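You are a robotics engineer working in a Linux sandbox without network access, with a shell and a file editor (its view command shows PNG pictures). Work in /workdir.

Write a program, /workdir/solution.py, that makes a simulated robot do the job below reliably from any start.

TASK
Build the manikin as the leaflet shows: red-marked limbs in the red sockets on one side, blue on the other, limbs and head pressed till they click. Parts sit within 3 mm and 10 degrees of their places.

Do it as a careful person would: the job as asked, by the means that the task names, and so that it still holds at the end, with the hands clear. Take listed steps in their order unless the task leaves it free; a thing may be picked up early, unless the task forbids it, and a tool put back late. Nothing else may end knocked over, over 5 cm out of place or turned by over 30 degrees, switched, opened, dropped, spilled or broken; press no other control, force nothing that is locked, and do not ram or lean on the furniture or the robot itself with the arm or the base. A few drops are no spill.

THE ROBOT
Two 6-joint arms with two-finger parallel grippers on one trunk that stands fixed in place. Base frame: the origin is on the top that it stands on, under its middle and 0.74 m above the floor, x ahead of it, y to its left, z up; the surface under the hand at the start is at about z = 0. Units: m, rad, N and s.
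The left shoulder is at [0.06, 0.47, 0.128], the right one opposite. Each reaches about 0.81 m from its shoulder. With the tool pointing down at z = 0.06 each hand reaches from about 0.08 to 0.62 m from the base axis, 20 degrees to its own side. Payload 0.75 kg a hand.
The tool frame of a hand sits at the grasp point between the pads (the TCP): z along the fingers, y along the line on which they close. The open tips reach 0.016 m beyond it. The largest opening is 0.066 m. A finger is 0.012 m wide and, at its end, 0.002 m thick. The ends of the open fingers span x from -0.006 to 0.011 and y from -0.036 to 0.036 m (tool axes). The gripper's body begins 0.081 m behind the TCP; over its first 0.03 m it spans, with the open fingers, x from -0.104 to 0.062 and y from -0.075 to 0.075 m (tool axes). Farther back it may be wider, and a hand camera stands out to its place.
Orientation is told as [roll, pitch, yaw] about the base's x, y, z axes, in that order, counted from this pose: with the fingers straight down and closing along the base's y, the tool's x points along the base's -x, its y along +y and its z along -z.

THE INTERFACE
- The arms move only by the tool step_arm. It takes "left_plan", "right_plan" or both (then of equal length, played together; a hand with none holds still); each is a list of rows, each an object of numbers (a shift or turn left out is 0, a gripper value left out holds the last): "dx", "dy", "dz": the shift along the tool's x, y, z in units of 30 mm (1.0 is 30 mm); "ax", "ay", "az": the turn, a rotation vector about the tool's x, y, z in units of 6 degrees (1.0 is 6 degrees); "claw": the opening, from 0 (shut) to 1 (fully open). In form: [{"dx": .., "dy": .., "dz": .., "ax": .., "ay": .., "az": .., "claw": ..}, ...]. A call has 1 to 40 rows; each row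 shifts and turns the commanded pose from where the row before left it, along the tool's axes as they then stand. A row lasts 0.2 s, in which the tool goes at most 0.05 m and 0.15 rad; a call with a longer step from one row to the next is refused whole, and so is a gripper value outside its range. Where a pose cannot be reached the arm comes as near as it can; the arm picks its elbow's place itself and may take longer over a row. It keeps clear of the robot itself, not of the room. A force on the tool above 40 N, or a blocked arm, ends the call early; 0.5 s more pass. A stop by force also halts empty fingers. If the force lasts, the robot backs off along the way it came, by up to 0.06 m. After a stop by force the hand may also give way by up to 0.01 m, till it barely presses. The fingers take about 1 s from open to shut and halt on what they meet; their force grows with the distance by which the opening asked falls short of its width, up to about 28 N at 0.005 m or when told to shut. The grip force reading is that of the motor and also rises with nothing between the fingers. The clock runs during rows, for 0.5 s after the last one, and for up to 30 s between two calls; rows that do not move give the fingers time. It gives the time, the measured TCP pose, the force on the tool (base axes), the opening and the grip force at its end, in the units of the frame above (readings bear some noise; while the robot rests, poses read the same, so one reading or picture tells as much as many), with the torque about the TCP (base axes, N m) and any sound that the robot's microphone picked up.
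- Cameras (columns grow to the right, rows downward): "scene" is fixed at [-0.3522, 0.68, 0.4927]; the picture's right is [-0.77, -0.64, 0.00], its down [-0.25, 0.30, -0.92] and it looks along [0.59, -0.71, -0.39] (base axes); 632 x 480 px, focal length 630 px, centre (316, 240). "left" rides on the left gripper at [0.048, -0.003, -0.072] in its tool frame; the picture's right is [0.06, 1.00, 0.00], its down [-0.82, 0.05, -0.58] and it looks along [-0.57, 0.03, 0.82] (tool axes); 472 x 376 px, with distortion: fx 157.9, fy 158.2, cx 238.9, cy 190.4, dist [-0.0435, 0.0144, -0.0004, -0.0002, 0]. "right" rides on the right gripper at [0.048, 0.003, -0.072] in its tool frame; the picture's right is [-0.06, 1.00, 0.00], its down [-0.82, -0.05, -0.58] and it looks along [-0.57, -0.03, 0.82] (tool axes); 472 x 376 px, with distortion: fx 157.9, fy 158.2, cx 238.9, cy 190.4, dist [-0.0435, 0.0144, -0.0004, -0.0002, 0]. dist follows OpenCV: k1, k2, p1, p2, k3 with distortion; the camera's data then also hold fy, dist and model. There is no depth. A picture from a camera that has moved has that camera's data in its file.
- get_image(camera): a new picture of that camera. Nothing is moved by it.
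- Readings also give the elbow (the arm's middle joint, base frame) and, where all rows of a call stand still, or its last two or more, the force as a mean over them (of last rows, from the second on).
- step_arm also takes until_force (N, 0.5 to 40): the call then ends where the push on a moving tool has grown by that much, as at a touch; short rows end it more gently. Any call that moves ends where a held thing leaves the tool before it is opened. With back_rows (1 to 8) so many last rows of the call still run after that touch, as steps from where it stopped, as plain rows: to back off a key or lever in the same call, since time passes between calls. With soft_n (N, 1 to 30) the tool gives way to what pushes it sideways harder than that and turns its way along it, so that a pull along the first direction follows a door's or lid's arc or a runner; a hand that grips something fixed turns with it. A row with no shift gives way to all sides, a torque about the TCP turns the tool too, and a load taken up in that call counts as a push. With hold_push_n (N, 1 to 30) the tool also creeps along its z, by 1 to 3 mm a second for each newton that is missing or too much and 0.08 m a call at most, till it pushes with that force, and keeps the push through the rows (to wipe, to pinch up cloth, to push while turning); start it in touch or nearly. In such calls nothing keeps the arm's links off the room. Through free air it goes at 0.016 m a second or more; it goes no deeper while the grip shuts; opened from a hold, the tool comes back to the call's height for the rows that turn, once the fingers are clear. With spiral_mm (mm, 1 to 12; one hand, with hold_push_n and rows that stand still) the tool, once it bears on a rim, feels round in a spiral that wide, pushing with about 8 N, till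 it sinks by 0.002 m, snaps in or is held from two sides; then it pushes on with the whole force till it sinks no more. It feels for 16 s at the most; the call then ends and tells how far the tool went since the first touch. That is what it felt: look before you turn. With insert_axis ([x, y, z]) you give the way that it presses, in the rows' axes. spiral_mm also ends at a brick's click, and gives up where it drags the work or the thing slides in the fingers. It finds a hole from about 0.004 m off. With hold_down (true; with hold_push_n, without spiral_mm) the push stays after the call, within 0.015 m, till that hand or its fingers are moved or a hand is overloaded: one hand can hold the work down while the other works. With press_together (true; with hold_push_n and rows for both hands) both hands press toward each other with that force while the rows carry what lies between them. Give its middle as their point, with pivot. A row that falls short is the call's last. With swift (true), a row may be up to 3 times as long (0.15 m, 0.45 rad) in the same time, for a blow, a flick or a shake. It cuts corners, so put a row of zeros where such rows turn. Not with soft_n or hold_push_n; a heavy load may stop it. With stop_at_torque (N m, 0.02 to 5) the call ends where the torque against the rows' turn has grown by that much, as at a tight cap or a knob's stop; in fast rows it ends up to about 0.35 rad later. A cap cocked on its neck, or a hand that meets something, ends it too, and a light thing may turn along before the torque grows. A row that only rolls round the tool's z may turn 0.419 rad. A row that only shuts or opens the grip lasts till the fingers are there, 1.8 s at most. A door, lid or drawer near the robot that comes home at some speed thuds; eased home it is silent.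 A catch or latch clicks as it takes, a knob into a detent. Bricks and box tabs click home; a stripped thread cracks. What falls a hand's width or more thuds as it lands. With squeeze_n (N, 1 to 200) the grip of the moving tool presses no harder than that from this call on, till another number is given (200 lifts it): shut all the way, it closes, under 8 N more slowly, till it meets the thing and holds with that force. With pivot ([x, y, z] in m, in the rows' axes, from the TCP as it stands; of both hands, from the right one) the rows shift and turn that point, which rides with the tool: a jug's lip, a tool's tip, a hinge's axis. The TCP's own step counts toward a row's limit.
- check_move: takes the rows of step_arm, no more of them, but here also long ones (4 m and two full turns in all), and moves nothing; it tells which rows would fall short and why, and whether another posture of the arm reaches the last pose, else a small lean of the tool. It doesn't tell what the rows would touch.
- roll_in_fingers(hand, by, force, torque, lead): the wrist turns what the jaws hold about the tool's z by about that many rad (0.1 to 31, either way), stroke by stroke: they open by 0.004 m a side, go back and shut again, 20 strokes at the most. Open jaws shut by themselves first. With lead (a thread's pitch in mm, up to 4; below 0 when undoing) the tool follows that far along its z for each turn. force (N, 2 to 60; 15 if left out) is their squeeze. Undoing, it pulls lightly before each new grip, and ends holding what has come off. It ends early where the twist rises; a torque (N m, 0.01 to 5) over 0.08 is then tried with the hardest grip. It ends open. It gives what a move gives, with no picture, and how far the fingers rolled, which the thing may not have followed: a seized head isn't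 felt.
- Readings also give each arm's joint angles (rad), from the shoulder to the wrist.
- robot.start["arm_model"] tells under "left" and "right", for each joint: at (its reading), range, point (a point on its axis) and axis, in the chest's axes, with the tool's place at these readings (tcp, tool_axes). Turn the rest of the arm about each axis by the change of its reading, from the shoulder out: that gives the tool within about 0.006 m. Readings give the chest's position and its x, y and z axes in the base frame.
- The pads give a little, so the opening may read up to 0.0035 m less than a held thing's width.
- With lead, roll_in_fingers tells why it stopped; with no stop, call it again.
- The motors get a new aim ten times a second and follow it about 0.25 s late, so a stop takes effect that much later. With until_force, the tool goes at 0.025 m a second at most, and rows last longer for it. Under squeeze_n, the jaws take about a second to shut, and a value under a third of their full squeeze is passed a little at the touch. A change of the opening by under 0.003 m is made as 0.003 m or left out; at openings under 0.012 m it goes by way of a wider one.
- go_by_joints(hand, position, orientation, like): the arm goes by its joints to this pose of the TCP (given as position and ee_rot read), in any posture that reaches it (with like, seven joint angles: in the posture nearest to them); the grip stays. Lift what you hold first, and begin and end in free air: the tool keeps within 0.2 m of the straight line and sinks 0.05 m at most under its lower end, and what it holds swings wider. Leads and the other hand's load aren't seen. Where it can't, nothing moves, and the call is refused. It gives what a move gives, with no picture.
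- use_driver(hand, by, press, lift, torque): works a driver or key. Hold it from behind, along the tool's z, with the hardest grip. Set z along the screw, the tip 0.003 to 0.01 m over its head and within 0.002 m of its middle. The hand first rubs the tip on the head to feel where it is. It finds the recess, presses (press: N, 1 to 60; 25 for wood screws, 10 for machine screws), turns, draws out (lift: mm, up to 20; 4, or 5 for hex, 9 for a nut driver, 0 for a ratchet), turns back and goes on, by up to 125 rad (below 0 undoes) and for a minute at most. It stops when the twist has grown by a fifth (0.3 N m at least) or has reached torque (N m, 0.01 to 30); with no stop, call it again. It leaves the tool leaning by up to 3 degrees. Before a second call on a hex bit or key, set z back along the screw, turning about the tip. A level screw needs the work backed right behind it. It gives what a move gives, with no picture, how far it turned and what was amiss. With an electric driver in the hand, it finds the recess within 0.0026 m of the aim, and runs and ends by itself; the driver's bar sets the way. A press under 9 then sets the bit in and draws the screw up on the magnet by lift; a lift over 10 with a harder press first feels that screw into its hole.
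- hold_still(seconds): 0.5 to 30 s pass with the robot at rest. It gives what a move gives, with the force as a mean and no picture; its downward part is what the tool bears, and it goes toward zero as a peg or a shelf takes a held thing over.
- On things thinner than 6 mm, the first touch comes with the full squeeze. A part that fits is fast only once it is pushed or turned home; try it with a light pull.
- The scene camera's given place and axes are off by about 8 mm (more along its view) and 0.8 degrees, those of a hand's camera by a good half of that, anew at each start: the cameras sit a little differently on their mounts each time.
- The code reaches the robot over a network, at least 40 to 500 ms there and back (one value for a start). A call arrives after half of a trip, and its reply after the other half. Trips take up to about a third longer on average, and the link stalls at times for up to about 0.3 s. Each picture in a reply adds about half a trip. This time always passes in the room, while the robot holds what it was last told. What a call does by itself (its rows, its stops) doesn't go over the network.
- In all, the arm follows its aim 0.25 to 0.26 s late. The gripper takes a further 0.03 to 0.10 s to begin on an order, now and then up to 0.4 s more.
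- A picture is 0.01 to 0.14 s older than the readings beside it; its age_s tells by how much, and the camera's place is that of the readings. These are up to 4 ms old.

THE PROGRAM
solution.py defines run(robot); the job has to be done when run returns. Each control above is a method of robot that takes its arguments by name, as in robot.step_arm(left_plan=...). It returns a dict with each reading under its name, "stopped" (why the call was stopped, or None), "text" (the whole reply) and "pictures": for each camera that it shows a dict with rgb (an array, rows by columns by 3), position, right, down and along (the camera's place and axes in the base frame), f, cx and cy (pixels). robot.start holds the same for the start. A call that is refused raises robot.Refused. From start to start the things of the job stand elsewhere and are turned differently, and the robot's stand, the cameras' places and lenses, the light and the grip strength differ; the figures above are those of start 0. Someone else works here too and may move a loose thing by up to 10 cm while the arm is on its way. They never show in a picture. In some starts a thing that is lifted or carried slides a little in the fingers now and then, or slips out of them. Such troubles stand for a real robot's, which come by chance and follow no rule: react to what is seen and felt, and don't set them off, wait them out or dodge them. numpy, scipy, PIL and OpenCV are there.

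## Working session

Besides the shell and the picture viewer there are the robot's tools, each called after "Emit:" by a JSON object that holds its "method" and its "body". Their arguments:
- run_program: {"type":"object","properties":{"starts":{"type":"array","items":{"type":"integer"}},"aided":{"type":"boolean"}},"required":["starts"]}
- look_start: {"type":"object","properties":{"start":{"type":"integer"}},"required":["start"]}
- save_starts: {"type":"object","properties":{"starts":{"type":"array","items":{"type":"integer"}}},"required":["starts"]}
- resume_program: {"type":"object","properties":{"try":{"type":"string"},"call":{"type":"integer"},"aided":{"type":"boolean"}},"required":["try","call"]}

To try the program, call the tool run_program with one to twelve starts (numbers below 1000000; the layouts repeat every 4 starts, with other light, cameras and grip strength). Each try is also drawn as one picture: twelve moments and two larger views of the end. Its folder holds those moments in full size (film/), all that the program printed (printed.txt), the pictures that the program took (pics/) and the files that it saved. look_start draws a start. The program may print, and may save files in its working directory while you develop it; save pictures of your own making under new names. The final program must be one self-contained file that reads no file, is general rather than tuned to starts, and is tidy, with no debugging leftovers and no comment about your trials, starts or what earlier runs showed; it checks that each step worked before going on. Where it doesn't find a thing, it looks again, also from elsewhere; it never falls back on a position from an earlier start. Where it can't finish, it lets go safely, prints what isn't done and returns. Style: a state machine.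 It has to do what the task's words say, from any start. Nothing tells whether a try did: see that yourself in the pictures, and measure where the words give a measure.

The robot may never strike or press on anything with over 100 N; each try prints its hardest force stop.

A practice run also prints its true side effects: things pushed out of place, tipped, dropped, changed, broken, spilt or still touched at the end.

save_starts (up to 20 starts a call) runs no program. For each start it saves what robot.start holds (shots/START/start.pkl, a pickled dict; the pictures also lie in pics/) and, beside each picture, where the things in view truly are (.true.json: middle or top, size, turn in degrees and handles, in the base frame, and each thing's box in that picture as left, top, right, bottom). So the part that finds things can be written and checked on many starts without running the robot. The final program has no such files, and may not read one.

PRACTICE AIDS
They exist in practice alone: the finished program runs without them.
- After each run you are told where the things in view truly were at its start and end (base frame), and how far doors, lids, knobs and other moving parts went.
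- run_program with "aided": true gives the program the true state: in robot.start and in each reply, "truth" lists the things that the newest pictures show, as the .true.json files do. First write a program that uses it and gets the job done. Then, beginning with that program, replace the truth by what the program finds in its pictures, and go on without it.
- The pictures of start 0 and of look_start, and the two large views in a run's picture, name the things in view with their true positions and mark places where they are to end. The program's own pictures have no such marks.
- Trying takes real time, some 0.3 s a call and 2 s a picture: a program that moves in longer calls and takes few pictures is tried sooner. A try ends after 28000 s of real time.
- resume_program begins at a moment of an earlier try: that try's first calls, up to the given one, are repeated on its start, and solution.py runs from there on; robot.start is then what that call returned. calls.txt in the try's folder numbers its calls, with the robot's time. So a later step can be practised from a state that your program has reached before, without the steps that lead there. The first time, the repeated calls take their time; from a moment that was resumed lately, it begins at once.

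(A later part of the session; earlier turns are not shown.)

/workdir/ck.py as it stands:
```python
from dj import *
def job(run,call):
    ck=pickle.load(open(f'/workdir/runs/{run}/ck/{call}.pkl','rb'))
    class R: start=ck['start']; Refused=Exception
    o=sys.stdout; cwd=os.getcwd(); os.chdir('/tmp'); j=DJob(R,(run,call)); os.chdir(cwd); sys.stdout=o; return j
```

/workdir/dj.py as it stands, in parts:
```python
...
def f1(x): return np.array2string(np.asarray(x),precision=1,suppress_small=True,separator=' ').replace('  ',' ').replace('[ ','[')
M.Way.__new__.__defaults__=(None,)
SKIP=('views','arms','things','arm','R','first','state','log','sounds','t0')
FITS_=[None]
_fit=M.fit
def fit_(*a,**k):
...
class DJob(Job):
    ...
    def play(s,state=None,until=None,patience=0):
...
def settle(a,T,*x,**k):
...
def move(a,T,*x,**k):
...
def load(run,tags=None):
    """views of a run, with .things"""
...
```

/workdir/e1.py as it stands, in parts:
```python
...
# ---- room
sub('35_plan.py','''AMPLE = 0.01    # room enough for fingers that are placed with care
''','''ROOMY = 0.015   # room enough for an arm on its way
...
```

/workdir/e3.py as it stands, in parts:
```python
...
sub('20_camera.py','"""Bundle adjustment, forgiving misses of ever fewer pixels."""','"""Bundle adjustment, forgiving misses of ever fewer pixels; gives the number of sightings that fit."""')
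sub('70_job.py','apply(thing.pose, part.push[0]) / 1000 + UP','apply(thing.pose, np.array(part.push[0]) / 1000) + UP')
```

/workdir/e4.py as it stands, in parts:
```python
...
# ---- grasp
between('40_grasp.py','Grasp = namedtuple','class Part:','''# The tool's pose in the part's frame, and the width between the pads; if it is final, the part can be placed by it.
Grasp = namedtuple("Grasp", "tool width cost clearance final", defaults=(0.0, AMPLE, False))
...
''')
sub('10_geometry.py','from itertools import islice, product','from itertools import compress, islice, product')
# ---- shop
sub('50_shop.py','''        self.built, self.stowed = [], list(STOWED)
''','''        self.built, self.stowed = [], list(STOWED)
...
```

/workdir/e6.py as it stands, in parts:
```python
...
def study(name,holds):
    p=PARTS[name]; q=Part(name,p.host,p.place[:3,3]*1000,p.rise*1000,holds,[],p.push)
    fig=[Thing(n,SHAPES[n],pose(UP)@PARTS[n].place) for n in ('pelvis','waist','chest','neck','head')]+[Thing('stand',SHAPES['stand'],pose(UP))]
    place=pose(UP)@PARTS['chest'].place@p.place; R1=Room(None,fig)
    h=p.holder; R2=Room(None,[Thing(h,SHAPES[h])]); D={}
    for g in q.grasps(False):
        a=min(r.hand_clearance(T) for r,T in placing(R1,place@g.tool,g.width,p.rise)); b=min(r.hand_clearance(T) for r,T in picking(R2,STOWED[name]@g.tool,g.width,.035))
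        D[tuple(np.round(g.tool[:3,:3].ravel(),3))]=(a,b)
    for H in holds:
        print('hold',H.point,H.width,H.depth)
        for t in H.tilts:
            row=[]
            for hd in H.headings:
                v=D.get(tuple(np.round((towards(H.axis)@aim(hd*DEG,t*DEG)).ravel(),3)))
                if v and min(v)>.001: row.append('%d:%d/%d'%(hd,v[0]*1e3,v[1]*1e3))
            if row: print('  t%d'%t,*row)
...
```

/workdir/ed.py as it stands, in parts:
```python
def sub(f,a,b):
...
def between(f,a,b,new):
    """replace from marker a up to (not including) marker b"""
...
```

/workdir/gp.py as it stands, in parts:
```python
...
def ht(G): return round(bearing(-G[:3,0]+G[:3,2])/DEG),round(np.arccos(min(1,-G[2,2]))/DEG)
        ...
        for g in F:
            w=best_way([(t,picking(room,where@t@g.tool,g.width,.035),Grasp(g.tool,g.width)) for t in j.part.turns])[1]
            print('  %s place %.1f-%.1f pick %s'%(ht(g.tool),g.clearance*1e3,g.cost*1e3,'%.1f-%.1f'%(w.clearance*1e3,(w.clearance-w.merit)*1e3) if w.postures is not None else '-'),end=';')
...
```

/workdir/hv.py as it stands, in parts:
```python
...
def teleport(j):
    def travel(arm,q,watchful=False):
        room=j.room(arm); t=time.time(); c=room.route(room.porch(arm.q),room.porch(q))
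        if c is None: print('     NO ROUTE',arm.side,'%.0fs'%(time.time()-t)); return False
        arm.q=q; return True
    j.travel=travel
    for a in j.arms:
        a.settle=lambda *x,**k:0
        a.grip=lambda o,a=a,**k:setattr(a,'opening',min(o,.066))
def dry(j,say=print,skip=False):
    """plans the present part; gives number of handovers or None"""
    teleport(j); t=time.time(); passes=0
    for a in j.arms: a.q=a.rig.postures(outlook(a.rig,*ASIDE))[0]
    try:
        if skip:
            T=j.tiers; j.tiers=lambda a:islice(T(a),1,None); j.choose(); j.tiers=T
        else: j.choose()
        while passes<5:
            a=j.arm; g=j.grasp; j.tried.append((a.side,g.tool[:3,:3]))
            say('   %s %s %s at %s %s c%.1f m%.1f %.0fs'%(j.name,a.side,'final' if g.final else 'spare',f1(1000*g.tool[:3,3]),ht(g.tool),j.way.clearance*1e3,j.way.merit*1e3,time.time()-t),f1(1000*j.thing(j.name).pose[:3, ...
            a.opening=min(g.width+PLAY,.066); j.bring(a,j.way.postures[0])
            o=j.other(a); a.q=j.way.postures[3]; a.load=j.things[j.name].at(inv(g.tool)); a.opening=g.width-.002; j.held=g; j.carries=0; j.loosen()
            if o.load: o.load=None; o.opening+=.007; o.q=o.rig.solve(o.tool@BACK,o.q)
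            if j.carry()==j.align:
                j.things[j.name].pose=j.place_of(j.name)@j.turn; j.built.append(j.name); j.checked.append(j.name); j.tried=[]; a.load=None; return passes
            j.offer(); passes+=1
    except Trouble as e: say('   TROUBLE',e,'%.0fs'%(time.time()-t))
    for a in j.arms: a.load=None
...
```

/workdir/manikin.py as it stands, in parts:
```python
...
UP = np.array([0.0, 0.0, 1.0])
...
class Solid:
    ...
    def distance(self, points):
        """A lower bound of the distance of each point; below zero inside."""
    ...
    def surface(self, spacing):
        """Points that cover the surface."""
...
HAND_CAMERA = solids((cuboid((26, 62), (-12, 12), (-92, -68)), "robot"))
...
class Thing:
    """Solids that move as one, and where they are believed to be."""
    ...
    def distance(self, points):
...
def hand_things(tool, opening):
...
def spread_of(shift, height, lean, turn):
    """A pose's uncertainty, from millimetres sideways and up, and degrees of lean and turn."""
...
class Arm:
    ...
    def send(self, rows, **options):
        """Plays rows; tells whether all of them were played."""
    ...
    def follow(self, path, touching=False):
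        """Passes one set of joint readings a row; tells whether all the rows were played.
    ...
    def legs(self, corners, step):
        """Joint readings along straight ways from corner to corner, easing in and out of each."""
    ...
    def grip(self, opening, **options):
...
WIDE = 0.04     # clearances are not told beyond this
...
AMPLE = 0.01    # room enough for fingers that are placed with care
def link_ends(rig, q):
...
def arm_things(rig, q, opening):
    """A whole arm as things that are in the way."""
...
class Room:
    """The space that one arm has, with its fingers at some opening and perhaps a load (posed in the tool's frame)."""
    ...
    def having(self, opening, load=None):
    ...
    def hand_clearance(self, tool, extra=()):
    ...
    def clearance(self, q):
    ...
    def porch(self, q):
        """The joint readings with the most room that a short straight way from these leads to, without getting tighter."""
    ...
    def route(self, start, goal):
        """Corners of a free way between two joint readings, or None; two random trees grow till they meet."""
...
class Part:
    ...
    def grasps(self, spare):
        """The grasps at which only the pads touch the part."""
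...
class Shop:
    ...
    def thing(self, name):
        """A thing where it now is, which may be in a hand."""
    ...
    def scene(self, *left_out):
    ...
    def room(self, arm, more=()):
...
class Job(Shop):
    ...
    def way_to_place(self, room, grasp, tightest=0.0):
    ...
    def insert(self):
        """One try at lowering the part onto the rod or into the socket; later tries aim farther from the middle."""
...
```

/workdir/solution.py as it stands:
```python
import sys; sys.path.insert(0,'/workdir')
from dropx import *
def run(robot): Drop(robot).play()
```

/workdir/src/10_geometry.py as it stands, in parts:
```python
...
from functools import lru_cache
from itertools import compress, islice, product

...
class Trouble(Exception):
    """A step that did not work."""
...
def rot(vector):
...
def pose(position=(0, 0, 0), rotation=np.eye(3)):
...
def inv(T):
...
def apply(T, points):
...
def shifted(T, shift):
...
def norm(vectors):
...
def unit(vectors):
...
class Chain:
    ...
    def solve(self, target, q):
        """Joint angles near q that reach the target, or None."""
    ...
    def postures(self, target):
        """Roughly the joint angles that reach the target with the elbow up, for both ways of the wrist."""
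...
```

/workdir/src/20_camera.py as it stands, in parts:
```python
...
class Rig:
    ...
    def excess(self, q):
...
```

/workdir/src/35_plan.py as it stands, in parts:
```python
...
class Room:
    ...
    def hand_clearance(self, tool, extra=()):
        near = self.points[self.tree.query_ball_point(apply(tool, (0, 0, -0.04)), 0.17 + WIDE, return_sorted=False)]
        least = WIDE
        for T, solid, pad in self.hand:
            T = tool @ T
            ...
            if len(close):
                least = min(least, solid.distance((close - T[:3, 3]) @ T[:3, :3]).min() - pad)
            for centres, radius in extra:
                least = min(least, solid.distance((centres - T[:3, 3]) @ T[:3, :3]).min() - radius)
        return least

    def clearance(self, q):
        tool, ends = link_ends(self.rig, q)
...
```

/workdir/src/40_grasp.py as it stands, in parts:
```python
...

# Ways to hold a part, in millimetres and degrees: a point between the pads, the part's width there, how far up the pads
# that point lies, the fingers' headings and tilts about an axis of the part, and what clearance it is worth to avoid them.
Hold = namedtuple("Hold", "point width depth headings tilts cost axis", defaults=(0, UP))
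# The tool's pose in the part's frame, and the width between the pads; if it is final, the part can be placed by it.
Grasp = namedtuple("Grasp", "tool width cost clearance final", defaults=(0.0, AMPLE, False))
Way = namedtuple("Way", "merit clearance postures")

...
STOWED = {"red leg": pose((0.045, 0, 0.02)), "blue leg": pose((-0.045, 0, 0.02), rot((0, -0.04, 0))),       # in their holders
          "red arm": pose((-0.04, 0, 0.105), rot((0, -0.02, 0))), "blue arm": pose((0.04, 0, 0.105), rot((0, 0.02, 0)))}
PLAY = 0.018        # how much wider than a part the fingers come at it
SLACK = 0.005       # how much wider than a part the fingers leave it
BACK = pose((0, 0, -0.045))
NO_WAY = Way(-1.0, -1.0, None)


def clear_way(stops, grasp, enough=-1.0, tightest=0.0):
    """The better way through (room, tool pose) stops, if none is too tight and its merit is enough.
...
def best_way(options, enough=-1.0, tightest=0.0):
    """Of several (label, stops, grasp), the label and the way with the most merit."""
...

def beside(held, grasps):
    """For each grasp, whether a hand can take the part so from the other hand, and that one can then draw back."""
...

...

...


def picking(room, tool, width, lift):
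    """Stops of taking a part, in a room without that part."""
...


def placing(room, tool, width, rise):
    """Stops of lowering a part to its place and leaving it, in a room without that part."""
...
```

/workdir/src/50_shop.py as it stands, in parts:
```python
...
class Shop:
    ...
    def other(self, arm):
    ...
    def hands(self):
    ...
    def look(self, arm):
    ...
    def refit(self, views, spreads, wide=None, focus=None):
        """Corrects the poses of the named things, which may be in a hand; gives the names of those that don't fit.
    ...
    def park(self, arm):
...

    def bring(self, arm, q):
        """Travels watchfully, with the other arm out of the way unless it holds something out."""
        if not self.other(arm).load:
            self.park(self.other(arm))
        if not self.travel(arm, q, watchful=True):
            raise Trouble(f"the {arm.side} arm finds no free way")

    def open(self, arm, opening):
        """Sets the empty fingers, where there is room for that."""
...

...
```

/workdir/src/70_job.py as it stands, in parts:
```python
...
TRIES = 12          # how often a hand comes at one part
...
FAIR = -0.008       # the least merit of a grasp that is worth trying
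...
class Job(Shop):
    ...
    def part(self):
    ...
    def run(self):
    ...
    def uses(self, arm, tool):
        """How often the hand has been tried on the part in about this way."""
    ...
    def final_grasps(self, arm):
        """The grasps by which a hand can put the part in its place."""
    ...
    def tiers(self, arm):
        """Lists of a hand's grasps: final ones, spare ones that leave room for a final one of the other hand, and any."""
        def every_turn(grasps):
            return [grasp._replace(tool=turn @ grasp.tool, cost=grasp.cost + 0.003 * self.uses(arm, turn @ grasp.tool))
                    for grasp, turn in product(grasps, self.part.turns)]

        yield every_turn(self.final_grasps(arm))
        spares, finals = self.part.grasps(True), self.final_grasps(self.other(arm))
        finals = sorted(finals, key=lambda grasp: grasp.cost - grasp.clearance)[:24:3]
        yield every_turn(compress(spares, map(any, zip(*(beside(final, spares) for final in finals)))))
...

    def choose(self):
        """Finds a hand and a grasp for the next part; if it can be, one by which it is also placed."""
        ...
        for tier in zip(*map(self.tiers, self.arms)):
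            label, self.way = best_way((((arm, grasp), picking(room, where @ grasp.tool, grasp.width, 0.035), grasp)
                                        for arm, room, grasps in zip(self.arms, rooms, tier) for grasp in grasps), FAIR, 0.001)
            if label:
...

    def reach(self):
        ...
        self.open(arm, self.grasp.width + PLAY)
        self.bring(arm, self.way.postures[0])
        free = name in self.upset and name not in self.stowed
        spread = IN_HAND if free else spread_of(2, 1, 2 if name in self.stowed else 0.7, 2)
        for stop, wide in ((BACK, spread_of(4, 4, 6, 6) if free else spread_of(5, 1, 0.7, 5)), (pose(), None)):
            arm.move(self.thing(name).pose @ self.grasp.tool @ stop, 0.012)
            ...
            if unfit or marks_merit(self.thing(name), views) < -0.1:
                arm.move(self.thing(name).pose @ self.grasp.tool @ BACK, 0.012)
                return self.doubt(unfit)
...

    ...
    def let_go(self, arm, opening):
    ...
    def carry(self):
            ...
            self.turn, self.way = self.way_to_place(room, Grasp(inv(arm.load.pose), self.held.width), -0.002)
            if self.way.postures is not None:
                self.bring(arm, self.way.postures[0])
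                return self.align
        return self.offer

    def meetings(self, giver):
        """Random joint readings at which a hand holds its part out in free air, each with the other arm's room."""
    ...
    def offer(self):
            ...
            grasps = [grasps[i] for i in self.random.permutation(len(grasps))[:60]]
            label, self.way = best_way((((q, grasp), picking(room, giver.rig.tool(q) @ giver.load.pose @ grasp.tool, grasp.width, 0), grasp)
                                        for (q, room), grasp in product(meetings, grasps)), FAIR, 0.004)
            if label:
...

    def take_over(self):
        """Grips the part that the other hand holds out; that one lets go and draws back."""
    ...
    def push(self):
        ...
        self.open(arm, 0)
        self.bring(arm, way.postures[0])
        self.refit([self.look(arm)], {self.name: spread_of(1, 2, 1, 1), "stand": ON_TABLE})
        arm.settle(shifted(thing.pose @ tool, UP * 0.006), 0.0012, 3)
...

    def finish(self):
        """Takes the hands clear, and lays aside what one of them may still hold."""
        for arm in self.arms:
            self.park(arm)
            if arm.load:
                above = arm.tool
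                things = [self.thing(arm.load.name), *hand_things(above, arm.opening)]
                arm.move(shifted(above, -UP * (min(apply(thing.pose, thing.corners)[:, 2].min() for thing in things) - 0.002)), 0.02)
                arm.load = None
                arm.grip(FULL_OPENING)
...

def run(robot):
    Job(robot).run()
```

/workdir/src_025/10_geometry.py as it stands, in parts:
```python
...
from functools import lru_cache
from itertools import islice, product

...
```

```bash
cd /workdir && export OMP_NUM_THREADS=1 && python - <<'EOF'
from ed import *
f='40_grasp.py'
sub(f,'''# The tool's pose in the part's frame, and the width between the pads; if it is final, the part can be placed by it.
Grasp = namedtuple("Grasp", "tool width cost clearance final", defaults=(0.0, AMPLE, False))
''','''# A grasp has the tool's pose in the part's frame, and the width between the pads. By a final one the part can be placed,
# with that clearance. The fingers come at the part from the pose before.
Grasp = namedtuple("Grasp", "tool width cost clearance final before", defaults=(0.0, AMPLE, False, BACK))
''')
sub(f,'''PLAY = 0.018        # how much wider than a part the fingers come at it
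SLACK = 0.005       # how much wider than a part the fingers leave it
BACK = pose((0, 0, -0.045))
''','')
sub(f,'''# Ways to hold a part, in''','''PLAY = 0.018        # how much wider than a part the fingers come at it
SLACK = 0.005       # how much wider than a part the fingers leave it
BACK, CLOSE = pose((0, 0, -0.045)), pose((0, 0, -0.022))

# Ways to hold a part, in''')
between(f,'def picking(','def placing(','''def picking(room, where, grasp, lift):
    """Stops of taking a part, in a room without that part."""
    around, holding, tool = room.having(grasp.width + PLAY), room.having(grasp.width), where @ grasp.tool
    return [(around, tool @ grasp.before), (around, tool @ CLOSE), (around, tool), (holding, shifted(tool, UP * lift))]


''')
f='70_job.py'
sub(f,'''            return [grasp._replace(tool=turn @ grasp.tool, cost=grasp.cost + 0.003 * self.uses(arm, turn @ grasp.tool))
                    for grasp, turn in product(grasps, self.part.turns)]

        yield every_turn(self.final_grasps(arm))
''','''            return [grasp._replace(tool=turn @ grasp.tool, cost=grasp.cost + 0.003 * self.uses(arm, turn @ grasp.tool))
                    for grasp, turn in product(grasps, self.part.turns)]

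        finals = every_turn(self.final_grasps(arm))
        yield finals + [grasp._replace(before=CLOSE, cost=grasp.cost + 0.004) for grasp in finals]
''')
sub(f,'picking(room, where @ grasp.tool, grasp.width, 0.035)','picking(room, where, grasp, 0.035)')
sub(f,'picking(room, giver.rig.tool(q) @ giver.load.pose @ grasp.tool, grasp.width, 0), grasp)','picking(room, giver.rig.tool(q) @ giver.load.pose, grasp, 0), grasp)')
sub(f,'FAIR, 0.004)','FAIR, 0.001)')
sub(f,'for stop, wide in ((BACK, spread_of','for stop, wide in ((self.grasp.before, spread_of')
sub(f,'''                arm.move(self.thing(name).pose @ self.grasp.tool @ BACK, 0.012)''','''                arm.move(self.thing(name).pose @ self.grasp.tool @ self.grasp.before, 0.012)''')
sub('/workdir/gp.py','picking(room,where@t@g.tool,g.width,.035)','picking(room,where@t,g,.035)')
sub('/workdir/e6.py','picking(R2,STOWED[name]@g.tool,g.width,.035)','picking(R2,STOWED[name],g,.035)')
EOF
python build.py; python hv.py 025_start3 727; python hv.py 025_start19 $(grep choose runs/025_start19/out.txt | sed -n 9p | cut -c2- | cut -d' ' -f1); python hv.py 025_start3 79 skip
```

```text
   red arm left final at [-9.  0.4 17.8] (-10, 70) c2.8 m-2.0 1s [268.7 240.8 106.6]
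     NO ROUTE left 1s
   TROUBLE the left arm finds no free way 2s
   blue arm right final at [9.5 -1.8 20.8] (175, 30) c3.9 m3.4 1s [241.4 -234.8 106.1]
   red arm left final at [-9.  0.4 17.8] (-10, 70) c2.9 m-1.9 1s [269.3 241.9 106.4]
     NO ROUTE left 1s
   TROUBLE the left arm finds no free way 2s
   red leg left spare at [-3.4 14.3 111. ] (-71, 65) c10.0 m9.8 5s [314.9 169.5 21.5]
   red leg right spare at [-9.9 -1.5 45. ] (22, 116) c10.0 m10.0 11s [198. -238.1 328.1]
   red leg left final at [-5.  2.9 81.4] (0, 52) c7.7 m7.0 14s [149.8 -114.1 207.6]
   blue leg right spare at [-4.6 10.3 51.1] (-47, 54) c10.0 m9.9 8s [275.6 -158.2  21.3]
   blue leg left final at [-4.3 -10.3 83.5] (104, 47) c7.1 m6.9 11s [155. 198.4 312.1]
   pelvis right spare at [-5.7 0. 20.7] (180, 15) c10.0 m10.0 1s [161.1 -9.  0.3]
   pelvis left spare at [8. 4. 16.] (135, 90) c9.8 m9.6 3s [186.7 -131.4 373.3]
   pelvis right spare at [-2.1 0.  7.2] (0, 135) c10.0 m10.0 5s [183.8 68.3 288.7]
   pelvis left spare at [8. -4. 16.] (-135, 90) c10.0 m9.9 7s [175.4 -160.7 284.7]
   pelvis right spare at [-7. 0. 19.] (0, 90) c10.0 m10.0 10s [231.9 117.1 372.6]
   waist left spare at [-3.9 1. 20. ] (165, 0) c10.0 m10.0 6s [104.3 77.3  0.5]
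   waist right spare at [6.7 -5.9 9. ] (-150, 90) c6.8 m6.6 12s [231.3 -64.7 258.8]
   waist left final at [-3.1 3.1 19.8] (-45, 50) c4.7 m4.5 15s [76.1 -202.4 343.4]
   chest left spare at [6.5 0. 41.2] (0, 30) c10.0 m10.0 1s [151.5 267.7  0.4]
   chest right spare at [-8.8 -1.8 29. ] (-60, 90) c10.0 m10.0 3s [68.8 31.5 243.1]
   chest left spare at [3.2 -0. 44.5] (180, 60) c10.0 m10.0 6s [180.2 -53. 231.8]
   chest right spare at [-8.8 1.8 29. ] (60, 90) c10.0 m10.0 8s [251.3 -71.4 293.8]
   chest left spare at [6. -0. 42.] (180, 90) c10.0 m10.0 11s [106.9 -93.4 328.5]
   neck right spare at [-2.8 2.8 20. ] (135, 0) c10.0 m10.0 5s [160.4 -104.6  0.2]
   neck left spare at [0.9 0.9 -0.7] (45, 165) c3.9 m3.8 8s [95.7 -15.6 389.6]
   neck right spare at [2.8 -2.8 20. ] (-45, 0) c4.1 m4.0 11s [168.  47.1 330.9]
   neck left spare at [-0.9 -0.9 -0.7] (-135, 165) c3.9 m3.9 15s [197.1  9.1 366.8]
   neck right spare at [-2.8 2.8 20. ] (135, 0) c4.1 m0.9 18s [58.5 -96. 333.9]
   head right spare at [-3.5 -2. 30. ] (-150, 0) c10.0 m10.0 1s [147.2 -271.7  0.5]
   head left spare at [-2.  3.5 16. ] (120, 180) c10.0 m9.9 5s [101.2  6.2 215.9]
   head right final at [-1.2 -0.7 30.9] (30, 40) c7.8 m7.7 8s [112.3 97. 365. ]
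   blue arm left spare at [46.5 -11.9 -29. ] (64, 76) c1.3 m-6.1 5s [241.1 -235.9 106.3]
   blue arm right final at [9.5 -1.5 20.8] (-170, 30) c3.2 m2.9 8s [218.5 101.8 299.2]
   red arm right spare at [-52.5 -8.6 92. ] (127, 94) c10.0 m7.1 3s [268.5 240.7 106.5]
   red arm left final at [-10.2 -0.8 16.5] (0, 80) c3.8 m3.4 6s [109.4 -139.9 228.4]
```

```bash
cd /workdir && export OMP_NUM_THREADS=1 && cat > e5.py <<'EOF'
from gp import *
j=job('025_start3',727); j.name=name='red arm'; where=j.things[name].pose; arm=j.arms[0]; rig=arm.rig
g=[g for g in j.part.grasps(False) if ht(g.tool)==(-10,70)][0]
room=Room(rig,j.scene()).having(g.width+PLAY); T=where@g.tool@CLOSE; q0=rig.postures(T)[0]
def parts(q):
    tool,ends=link_ends(rig,q); balls=[np.linspace(a,b,n) for a,b,n in zip(ends,ends[1:],(3,7,9,3))]
    return [norm(balls[3][:,None]-balls[i]).min()-LINK_RADII[i]-LINK_RADII[3] for i in (0,1)]+[norm((ends[3]-ends[1])[:2])-.08,room.hand_clearance(tool),room.hand_clearance(tool,list(zip(balls[:2],LINK_RADII)))]
for nm,d in (('up',UP),('back',-T[:3,2]),('down',-UP),('upback',unit(UP-T[:3,2]))):
    q=q0; print(nm)
    for s in np.arange(0,.09,.015):
        q=rig.true.solve(shifted(T,d*s),q)
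        if q is None: break
        print('  %.0f'%(s*1e3),f1(1000*np.array(parts(q))),'ex %.2f'%rig.excess(q))
EOF
python e5.py
```

```text
up
  0 [26.4 36.6 43.9 7.2 5.6] ex 0.00
  15 [34.2 43.3 43.9 6.7 0.8] ex 0.00
  30 [43. 51. 43.9 6.3 6.3] ex 0.00
  45 [52.7 59.5 43.9 6.7 6.7] ex 0.00
  60 [63.2 68.7 43.9 6.7 6.7] ex 0.00
  75 [74.2 78.4 43.9 6.2 6.2] ex 0.00
back
  0 [26.4 36.6 43.9 7.2 5.6] ex 0.00
  15 [22.2 33. 36.3 5.9 -1.6] ex 0.00
  30 [19.7 30.8 30.  4.6 -1.6] ex 0.00
  45 [18.7 30. 25.2 4.5 -1.6] ex 0.00
  60 [19.1 30.6 22.2 9.8 -1.6] ex 0.00
  75 [18.7 32.2 21.1 20. -9.4] ex 0.00
down
  0 [26.4 36.6 43.9 7.2 5.6] ex 0.00
  15 [19.8 30.9 43.9 7.  7. ] ex 0.00
  30 [14.6 26.5 43.9 7.  7. ] ex 0.00
  45 [11. 23.4 43.9 7. -0.6] ex 0.00
  60 [9.2 21.8 43.9 5.6 4.3] ex 0.00
  75 [9.1 21.8 43.9 4.7 4.7] ex 0.07
upback
  0 [26.4 36.6 43.9 7.2 5.6] ex 0.00
  15 [28.6 38.5 39.1 6.1 -1.6] ex 0.00
  30 [32.3 41.7 34.7 5. -1.5] ex 0.00
  45 [37.4 46.1 30.8 4.2 4.2] ex 0.00
  60 [43.8 51.7 27.5 4.  4. ] ex 0.00
  75 [50.8 58.2 24.9 3.5 3.5] ex 0.00
```

```bash
cd /workdir && export OMP_NUM_THREADS=1 && python - <<'EOF'
from ed import *
sub('35_plan.py','''            for centres, radius in extra:
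                least = min(least, solid.distance((centres - T[:3, 3]) @ T[:3, :3]).min() - radius)
''','''            for centres, radius in extra:
                local = (centres - T[:3, 3]) @ T[:3, :3]
                if solid.distance(local).min() - radius < least:
                    least = min(least, norm(solid.surface(0.012)[:, None] - local).min() - radius - pad)
''')
EOF
python build.py; python e5.py | head -14; python hv.py 025_start3 727; python gp.py 025_start3 727 'red arm' | cut -c1-900
```

```text
up
  0 [26.4 36.6 43.9 7.2 7.2] ex 0.00
  15 [34.2 43.3 43.9 6.7 6.7] ex 0.00
  30 [43. 51. 43.9 6.3 6.3] ex 0.00
  45 [52.7 59.5 43.9 6.7 6.7] ex 0.00
  60 [63.2 68.7 43.9 6.7 6.7] ex 0.00
  75 [74.2 78.4 43.9 6.2 6.2] ex 0.00
back
  0 [26.4 36.6 43.9 7.2 7.2] ex 0.00
  15 [22.2 33. 36.3 5.9 5.9] ex 0.00
  30 [19.7 30.8 30.  4.6 4.6] ex 0.00
  45 [18.7 30. 25.2 4.5 4.5] ex 0.00
  60 [19.1 30.6 22.2 9.8 9.8] ex 0.00
  75 [18.7 32.2 21.1 20. 14.5] ex 0.00
   red arm left final at [-9.  0.4 17.8] (-10, 70) c2.8 m1.5 1s [268.7 240.8 106.6]
[0.27 0.24 0.11] -56.80594666254991 place [0.28 0.05 0.26] -97.19257174840733
left 33 0.5s
  (-15, 100) place 2.3-0.3 pick -;  (-10, 70) place 2.8-0.3 pick 4.8-1.0;  (-10, 75) place 3.4-0.3 pick 4.3-1.9;  (-10, 80) place 3.8-0.3 pick -;  (-10, 85) place 3.3-0.3 pick -;  (-10, 90) place 2.8-0.3 pick -;  (-10, 95) place 2.7-0.3 pick -;  (-10, 100) place 2.7-0.2 pick -;  (-5, 70) place 2.7-0.3 pick 5.4-2.1;  (-5, 75) place 3.4-0.3 pick -;  (-5, 80) place 3.8-0.3 pick -;  (-5, 85) place 3.4-0.3 pick -;  (-5, 90) place 2.9-0.3 pick -;  (-5, 95) place 2.5-0.2 pick -;  (-5, 100) place 2.3-0.2 pick -;  (0, 70) place 2.8-0.3 pick -;  (0, 75) place 3.3-0.3 pick -;  (0, 80) place 3.8-0.3 pick -;  (0, 85) place 3.5-0.3 pick -;  (0, 90) place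 3.1-0.2 pick -;  (0, 95) place 2.6-0.2 pick -;  (0, 100) place 2.2-0.2 pick -;  (5, 70) place 2.7-0.3 pick -;  (5, 75) place 3.4-0.3 pick -;  (5, 80) place 3.8-0.3 pick -;  (5, 85) place 3.6-0.3 pick -;  (5, 90) place 3.2-0.2 pick -;  (5, 95) place 2.
right 0 0.0s
```

```bash
cd /workdir && export OMP_NUM_THREADS=1 && python - <<'EOF'
from ed import *
f='40_grasp.py'
sub(f,'''# A grasp has the tool's pose in the part's frame, and the width between the pads. By a final one the part can be placed,
# with that clearance. The fingers come at the part from the pose before.
Grasp = namedtuple("Grasp", "tool width cost clearance final before", defaults=(0.0, AMPLE, False, BACK))
''','''# The tool's pose in the part's frame and the width between the pads; by a final grasp the part is placed, with that clearance.
Grasp = namedtuple("Grasp", "tool width cost clearance final", defaults=(0.0, AMPLE, False))
''')
sub(f,'BACK, CLOSE = pose((0, 0, -0.045)), pose((0, 0, -0.022))','BACK = pose((0, 0, -0.045))')
sub(f,'[(around, tool @ grasp.before), (around, tool @ CLOSE), (around, tool), (holding, shifted(tool, UP * lift))]',
 '[(around, between(tool, tool @ BACK, share)) for share in (1, 0.5, 0)] + [(holding, shifted(tool, UP * lift))]')
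between(f,'def beside(','def picking(','''def beside(held, grasps, margin):
    """Those of the grasps by which a hand can take the part from the other hand, and that one can then draw back."""
    giver = pose(UP) @ held.tool
    room = Room(None, hand_things(giver, held.width + SLACK) + [Thing("camera", HAND_CAMERA, giver, 0.012)])
    for grasp in grasps:
        holding, around, tool = room.having(grasp.width), room.having(grasp.width + PLAY), pose(UP) @ grasp.tool
        stops = (holding, tool), (around, tool), (around, tool @ BACK), (holding, shifted(tool, 0.03 * giver[:3, 2]))
        if all(space.hand_clearance(where) > margin for space, where in stops):
            yield grasp


''')
sub('10_geometry.py','from itertools import compress, islice, product','from itertools import islice, product')
between('50_shop.py','    def bring(self, arm, q):','    def open(','''    def bring(self, arm, q):
        """Travels watchfully, with the other arm out of the way unless it holds something out."""
        if not self.other(arm).load:
            self.park(self.other(arm))
        return self.travel(arm, q, watchful=True)

''')
f='70_job.py'
between(f,'        finals = every_turn(self.final_grasps(arm))','    def choose(','''        yield every_turn(self.final_grasps(arm))
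        spares, finals = self.part.grasps(True), self.some(every_turn(self.final_grasps(self.other(arm))), 20)
        yield every_turn(spare for spare in spares if any(beside(spare, finals, 0.007)))
        yield every_turn(spares)

    def some(self, items, count):
        return [items[i] for i in self.random.permutation(len(items))[:count]]

''')
sub(f,'for stop, wide in ((self.grasp.before, spread_of','for stop, wide in ((BACK, spread_of')
sub(f,'self.grasp.tool @ self.grasp.before, 0.012)','self.grasp.tool @ BACK, 0.012)')
sub(f,'''        self.bring(arm, self.way.postures[0])
        free =''','''        if not self.bring(arm, self.way.postures[0]):
            return self.offer if self.hands() else self.choose
        free =''')
sub(f,'''            if self.way.postures is not None:
                self.bring(arm, self.way.postures[0])
                return self.align
''','''            if self.way.postures is not None and self.bring(arm, self.way.postures[0]):
                return self.align
''')
sub(f,'''        self.bring(arm, way.postures[0])
        self.refit([self.look(arm)], {self.name: spread_of(1, 2, 1, 1)''','''        if not self.bring(arm, way.postures[0]):
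            return self.check
        self.refit([self.look(arm)], {self.name: spread_of(1, 2, 1, 1)''')
between(f,'    def meetings(self, giver):','    def take_over(','''    def meetings(self, giver, grasps):
        """Random places in free air at which the other hand can take the held part by one of the grasps."""
        room, taker = self.room(giver), self.other(giver)
        for _ in range(6000 * bool(grasps)):
            turn = Rotation.random(random_state=self.random).as_matrix()
            tool = pose(self.random.uniform((0.05, -0.2, 0.1), (0.3, 0.2, 0.35)), turn)
            where = tool @ giver.load.pose
            if giver.rig.postures(tool) and taker.rig.postures(where @ self.some(grasps, 1)[0].tool):
                held = clear_way([(room, tool), (room, tool @ BACK)], Grasp(tool, 0, clearance=WIDE), 0.035)
                if held.postures is not None:
                    space = Room(taker.rig, self.scene(self.name) + arm_things(giver.rig, held.postures[0], giver.opening))
                    grasp, way = best_way(((grasp, picking(space, where, grasp, 0), grasp) for grasp in grasps), FAIR, 0.001)
                    if grasp:
                        yield held.postures[0], grasp, way

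    def offer(self):
        """Holds the part out to the other hand, so that this can take it by a better grasp."""
        giver = self.hands()[self.name]
        taker, held = self.other(giver), Grasp(inv(giver.load.pose), self.held.width)
        self.park(taker)
        for grasps in self.tiers(taker) if len(self.tried) < TRIES and self.name != "neck" else []:
            meetings = islice(self.meetings(giver, self.some(list(beside(held, grasps, 0.004)), 60)), 12)
            for q, grasp, way in sorted(meetings, key=lambda meeting: -meeting[2].merit)[:3]:
                if self.bring(giver, q):
                    giver.settle(giver.rig.tool(q), 0.003, 2)
                    self.arm, self.grasp, self.way = taker, grasp, way
                    return self.reach
        self.lay_down(giver)
        raise Trouble(f"the {self.name} had to be laid down")

    def lay_down(self, arm):
        """Lays the held part on a free spot of the table, as upright as it can be."""
        room, thing, opening = self.room(arm), arm.load, self.held.width + PLAY
        for share in np.linspace(0, 1, 3000) ** 2:
            x, y, yaw, *lean = self.random.uniform((0.05, -0.3, -np.pi, -2, -2), (0.35, 0.3, np.pi, 2, 2))
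            where = pose((x, y, 0), rot(UP * yaw) @ rot(share * np.r_[lean, 0]))
            tool = shifted(where, UP * (0.003 - apply(where, thing.corners)[:, 2].min())) @ inv(thing.pose)
            if room.tree.query(apply(tool @ thing.pose, thing.middle))[0] > thing.radius + 0.015:
                way = clear_way(placing(room.having(0), tool, opening, 0.02), Grasp(tool, 0), 0.005)
                if way.postures is not None and self.bring(arm, way.postures[0]):
                    arm.settle(tool, 0.002, 2)
                    self.things[thing.name].pose = self.thing(thing.name).pose
                    self.let_go(arm, opening)
                    return
        raise Trouble(f"no room to lay the {thing.name} down")

''')
between(f,'    def finish(self):','def run(robot)','''    def finish(self):
        """Lays down what a hand may still hold, and takes the hands clear."""
        for arm in self.hands().values():
            self.lay_down(arm)
        for arm in self.arms:
            self.park(arm)


''')
sub(f,'placing(room.having(0), tool, opening, 0.02)','placing(room, tool, opening, 0.02)')
sub('/workdir/hv.py',"j.bring(a,j.way.postures[0])\n","\n            if not j.bring(a,j.way.postures[0]):\n                (j.offer if j.hands() else j.choose)(); continue\n")
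sub('/workdir/hv.py',"        a.settle=lambda *x,**k:0\n","        a.settle=lambda *x,**k:0; a.move=lambda *x,**k:True\n")
EOF
python build.py; time python hv.py 025_start3 79 skip
```

```text
   red leg left spare at [-3.4 14.3 111. ] (-71, 65) c10.0 m9.8 4s [314.9 169.5 21.5]
   red leg right spare at [4.3 -2.5 37.6] (120, 118) c10.0 m10.0 18s [178.3 10.8 214.5]
   red leg left final at [-5.  2.9 81.4] (0, 52) c7.7 m7.1 21s [147.6  3. 111.5]
   blue leg right spare at [-4.6 10.3 51.1] (-47, 54) c10.0 m9.9 7s [275.6 -158.2  21.3]
   blue leg left final at [-4.3 -10.3 83.5] (104, 47) c7.2 m6.9 10s [151.3 176.6 293.3]
   pelvis right spare at [-5.7 0. 20.7] (180, 15) c10.0 m10.0 1s [161.1 -9.  0.3]
   pelvis left spare at [8. 4. 16.] (135, 90) c9.7 m9.4 3s [120.8 74.1 182.2]
   pelvis right spare at [-0.  0.  6.9] (0, 150) c10.0 m10.0 5s [131.8 41. 226.8]
   pelvis left spare at [8. -4. 16.] (-135, 90) c10.0 m9.8 7s [286.4 -153.3 344.2]
   pelvis right spare at [-0.  0. 23.1] (0, 30) c10.0 m10.0 10s [208.6 143.1 274. ]
   waist left spare at [-3.9 1. 20. ] (165, 0) c10.0 m10.0 10s [104.3 77.3  0.5]
   waist right spare at [-1.6 -6.  3.3] (-105, 165) c10.0 m9.9 15s [184.1 73.4 275.3]
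   waist left final at [4.2 -1.1 19.8] (165, 50) c4.7 m4.5 17s [83.9 -19.7 212.5]
   chest left spare at [6.5 0. 41.2] (0, 30) c10.0 m10.0 2s [151.5 267.7  0.4]
   chest right spare at [-8.8 1.8 29. ] (60, 90) c10.0 m10.0 4s [269.4 -66.6 250. ]
   chest left spare at [6.8 0. 35.7] (180, 75) c10.0 m10.0 7s [86.5 -24.9 339.7]
   chest right spare at [-8.5 2.8 29. ] (-90, 90) c10.0 m10.0 9s [104.2 58.5 377.8]
   chest left spare at [6. -0. 42.] (180, 90) c10.0 m10.0 11s [102.7 60.6 201.7]
   neck right spare at [-2.8 2.8 20. ] (135, 0) c10.0 m10.0 6s [160.4 -104.6  0.2]
   TROUBLE the neck had to be laid down 7s
   head right spare at [-3.5 -2. 30. ] (-150, 0) c10.0 m10.0 2s [147.2 -271.7  0.5]
   head left spare at [-2.  3.5 16. ] (120, 180) c10.0 m9.9 5s [110.7 -126.1 304.1]
   head right final at [-1.2 -0.7 30.9] (30, 40) c7.8 m7.6 7s [142.3 -87.6 318. ]
   blue arm left spare at [46.5 -11.9 -29. ] (64, 76) c1.3 m-6.1 4s [241.1 -235.9 106.3]
   blue arm right final at [9.5 -1.5 20.8] (-170, 30) c3.2 m2.8 6s [192.5 144.6 291.2]
   red arm right spare at [-52.5 -8.6 92. ] (127, 94) c10.0 m7.1 5s [268.5 240.7 106.5]
   red arm left final at [-10.1 -1.5 16.5] (5, 80) c3.8 m3.5 7s [160.4 -200.9 254. ]
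real	1m45.582s
user	1m45.474s
sys	0m0.055s
```

```bash
cd /workdir && export OMP_NUM_THREADS=1 && cat > e7.py <<'EOF'
from gp import *
def marg(held,grasp):
    giver = pose(UP) @ held.tool
    room = Room(None, hand_things(giver, held.width + SLACK) + [Thing("camera", HAND_CAMERA, giver, 0.012)])
    holding, around, tool = room.having(grasp.width), room.having(grasp.width + PLAY), pose(UP) @ grasp.tool
    return [s.hand_clearance(w)*1e3 for s,w in ((holding, tool), (around, tool), (around, tool @ BACK), (holding, shifted(tool, 0.03 * giver[:3, 2])))]
j=job('025_start3',79)
for name in ('pelvis','chest'):
    j.name=name; p=PARTS[name]
    for arm in j.arms:
        F=j.final_grasps(arm); print(name,arm.side,[ht(g.tool) for g in F][::3])
        R=sorted(((max((min(marg(s,f)),ht(f.tool)) for f in F[::3]),ht(s.tool),f1(s.tool[:3,3]*1e3)) for s in p.grasps(True)),reverse=True) if F else []
        print('   ',*['%.0f%s<-%s%s'%(r[0][0],r[0][1],r[1],r[2]) for r in R[:30:3]])
EOF
python e7.py
```

```text
pelvis left [(0, 45), (0, 54)]
    11(0, 54)<-(-135, 90)[8. -4. 16.] 10(0, 54)<-(-120, 90)[8.8 -1.8 16. ] 10(0, 54)<-(-150, 90)[6.7 -5.9 16. ] 10(0, 54)<-(-165, 90)[4.9 -7.5 16. ] 8(0, 54)<-(180, 90)[2.8 8.5 16. ] 5(0, 54)<-(75, 90)[7.5 -4.9 16. ] 1(0, 54)<-(-60, 90)[5.9 6.7 16. ] -1(0, 54)<-(150, 90)[-1.8 -8.8 16. ] -2(0, 54)<-(0, 180)[4. -0. 8.] -2(0, 45)<-(180, 90)[7. 0. 11.]
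pelvis right [(180, 45), (180, 54)]
    11(180, 54)<-(-45, 90)[-8. -4. 16.] 10(180, 54)<-(-60, 90)[-8.8 -1.8 16. ] 10(180, 54)<-(-30, 90)[-6.7 -5.9 16. ] 10(180, 54)<-(15, 90)[-4.9 7.5 16. ] 8(180, 54)<-(0, 90)[-2.8 -8.5 16. ] 5(180, 54)<-(-105, 90)[-7.5 4.9 16. ] 1(180, 54)<-(120, 90)[-5.9 -6.7 16. ] -1(180, 54)<-(-30, 90)[1.8 8.8 16. ] -2(180, 54)<-(180, 180)[-4. 0. 8.] -2(180, 45)<-(0, 90)[-7. 0. 11.]
chest left [(0, 23), (0, 29), (0, 35), (0, 41), (0, 47), (0, 53), (0, 59)]
    15(0, 35)<-(135, 90)[8. 4. 29.] 14(0, 41)<-(120, 90)[8.8 1.8 29. ] 14(0, 53)<-(-105, 90)[8.9 0.5 29. ] 14(0, 53)<-(-165, 90)[4.9 -7.5 29. ] 11(0, 59)<-(180, 90)[2.8 8.5 29. ] 8(0, 59)<-(75, 90)[7.5 -4.9 29. ] 4(0, 59)<-(-60, 90)[5.9 6.7 29. ] 2(0, 59)<-(150, 90)[-1.8 -8.8 29. ] -1(0, 59)<-(180, 75)[6.8 0. 35.7] -2(0, 47)<-(180, 90)[6. 0. 34.]
chest right [(180, 31), (180, 37), (180, 43), (180, 49), (180, 55), (180, 61)]
    15(180, 37)<-(45, 90)[-8. 4. 29.] 14(180, 43)<-(60, 90)[-8.8 1.8 29. ] 14(180, 55)<-(-75, 90)[-8.9 0.5 29. ] 14(180, 55)<-(-15, 90)[-4.9 -7.5 29. ] 12(180, 61)<-(0, 90)[-2.8 -8.5 29. ] 9(180, 61)<-(-105, 90)[-7.5 4.9 29. ] 5(180, 61)<-(120, 90)[-5.9 -6.7 29. ] 3(180, 61)<-(-30, 90)[1.8 8.8 29. ] -1(180, 49)<-(180, 180)[-4. 0. 32.] -2(180, 61)<-(0, 75)[-6.8 0. 35.7]
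```

```bash
cd /workdir && export OMP_NUM_THREADS=1 && cat > modes.py <<'EOF'
# test modes on top of DJob: forced handovers, forced drops
from dj import *
START=lambda:int(os.getcwd().split('start')[-1])
class Hand(DJob):
    which=('red leg','blue leg','waist','head','blue arm','red arm')
    def tiers(s,arm):
        t=super().tiers(arm)
        return islice(t,1,None) if s.name in s.which and not s.hands() and not s.tried else t
class Drop(DJob):
    def plan(s,names):
        s.todo=list(names); s.rng=np.random.default_rng(START()); s.R.limit=6000; M.SETBACKS=25; return s
    def carry(s):
        if s.name not in s.todo: return super().carry()
        s.todo.remove(s.name); arm=s.hands()[s.name]
        if s.rng.random()<.6:
            turn,way=s.way_to_place(Room(arm.rig,s.scene(s.name)),Grasp(inv(arm.load.pose),s.held.width),-.002)
            if way.postures is not None:
                s.park(s.other(arm)); room=s.room(arm); c=room.route(room.porch(arm.q),room.porch(way.postures[0]))
                if c:
                    path=arm.legs([arm.q,c[0]],.012)+arm.legs(c,.035); arm.follow(path[:int(len(path)*s.rng.uniform(.1,.6))+1])
        print('DROP',s.name,'from',f1(1000*s.thing(s.name).pose[:3,3])); arm.load=None; arm.grip(s.held.width+.015); arm.send([{}]*3); arm.grip(0)
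        raise Trouble('dropped')
def go(robot,table):
    m=table.get(START(),None)
    if m is None: DJob(robot).play(patience=5)
    elif m=='hand': Hand(robot).play(patience=5)
    else: Drop(robot).plan(m).play(patience=12)
EOF
cat > stub.py <<'EOF'
import sys
a=sys.argv[1] if len(sys.argv)>1 else "go(robot,{})"
open('/workdir/solution.py','w').write("import sys; sys.path.insert(0,'/workdir')\nfrom modes import *\ndef run(robot): "+a+"\n")
EOF
python stub.py "go(robot,{20:'hand',21:'hand',22:'hand',24:['red leg','chest','blue arm'],25:['blue leg','head','red arm'],26:['pelvis','neck','waist']})"
```

```text
(no output)
```

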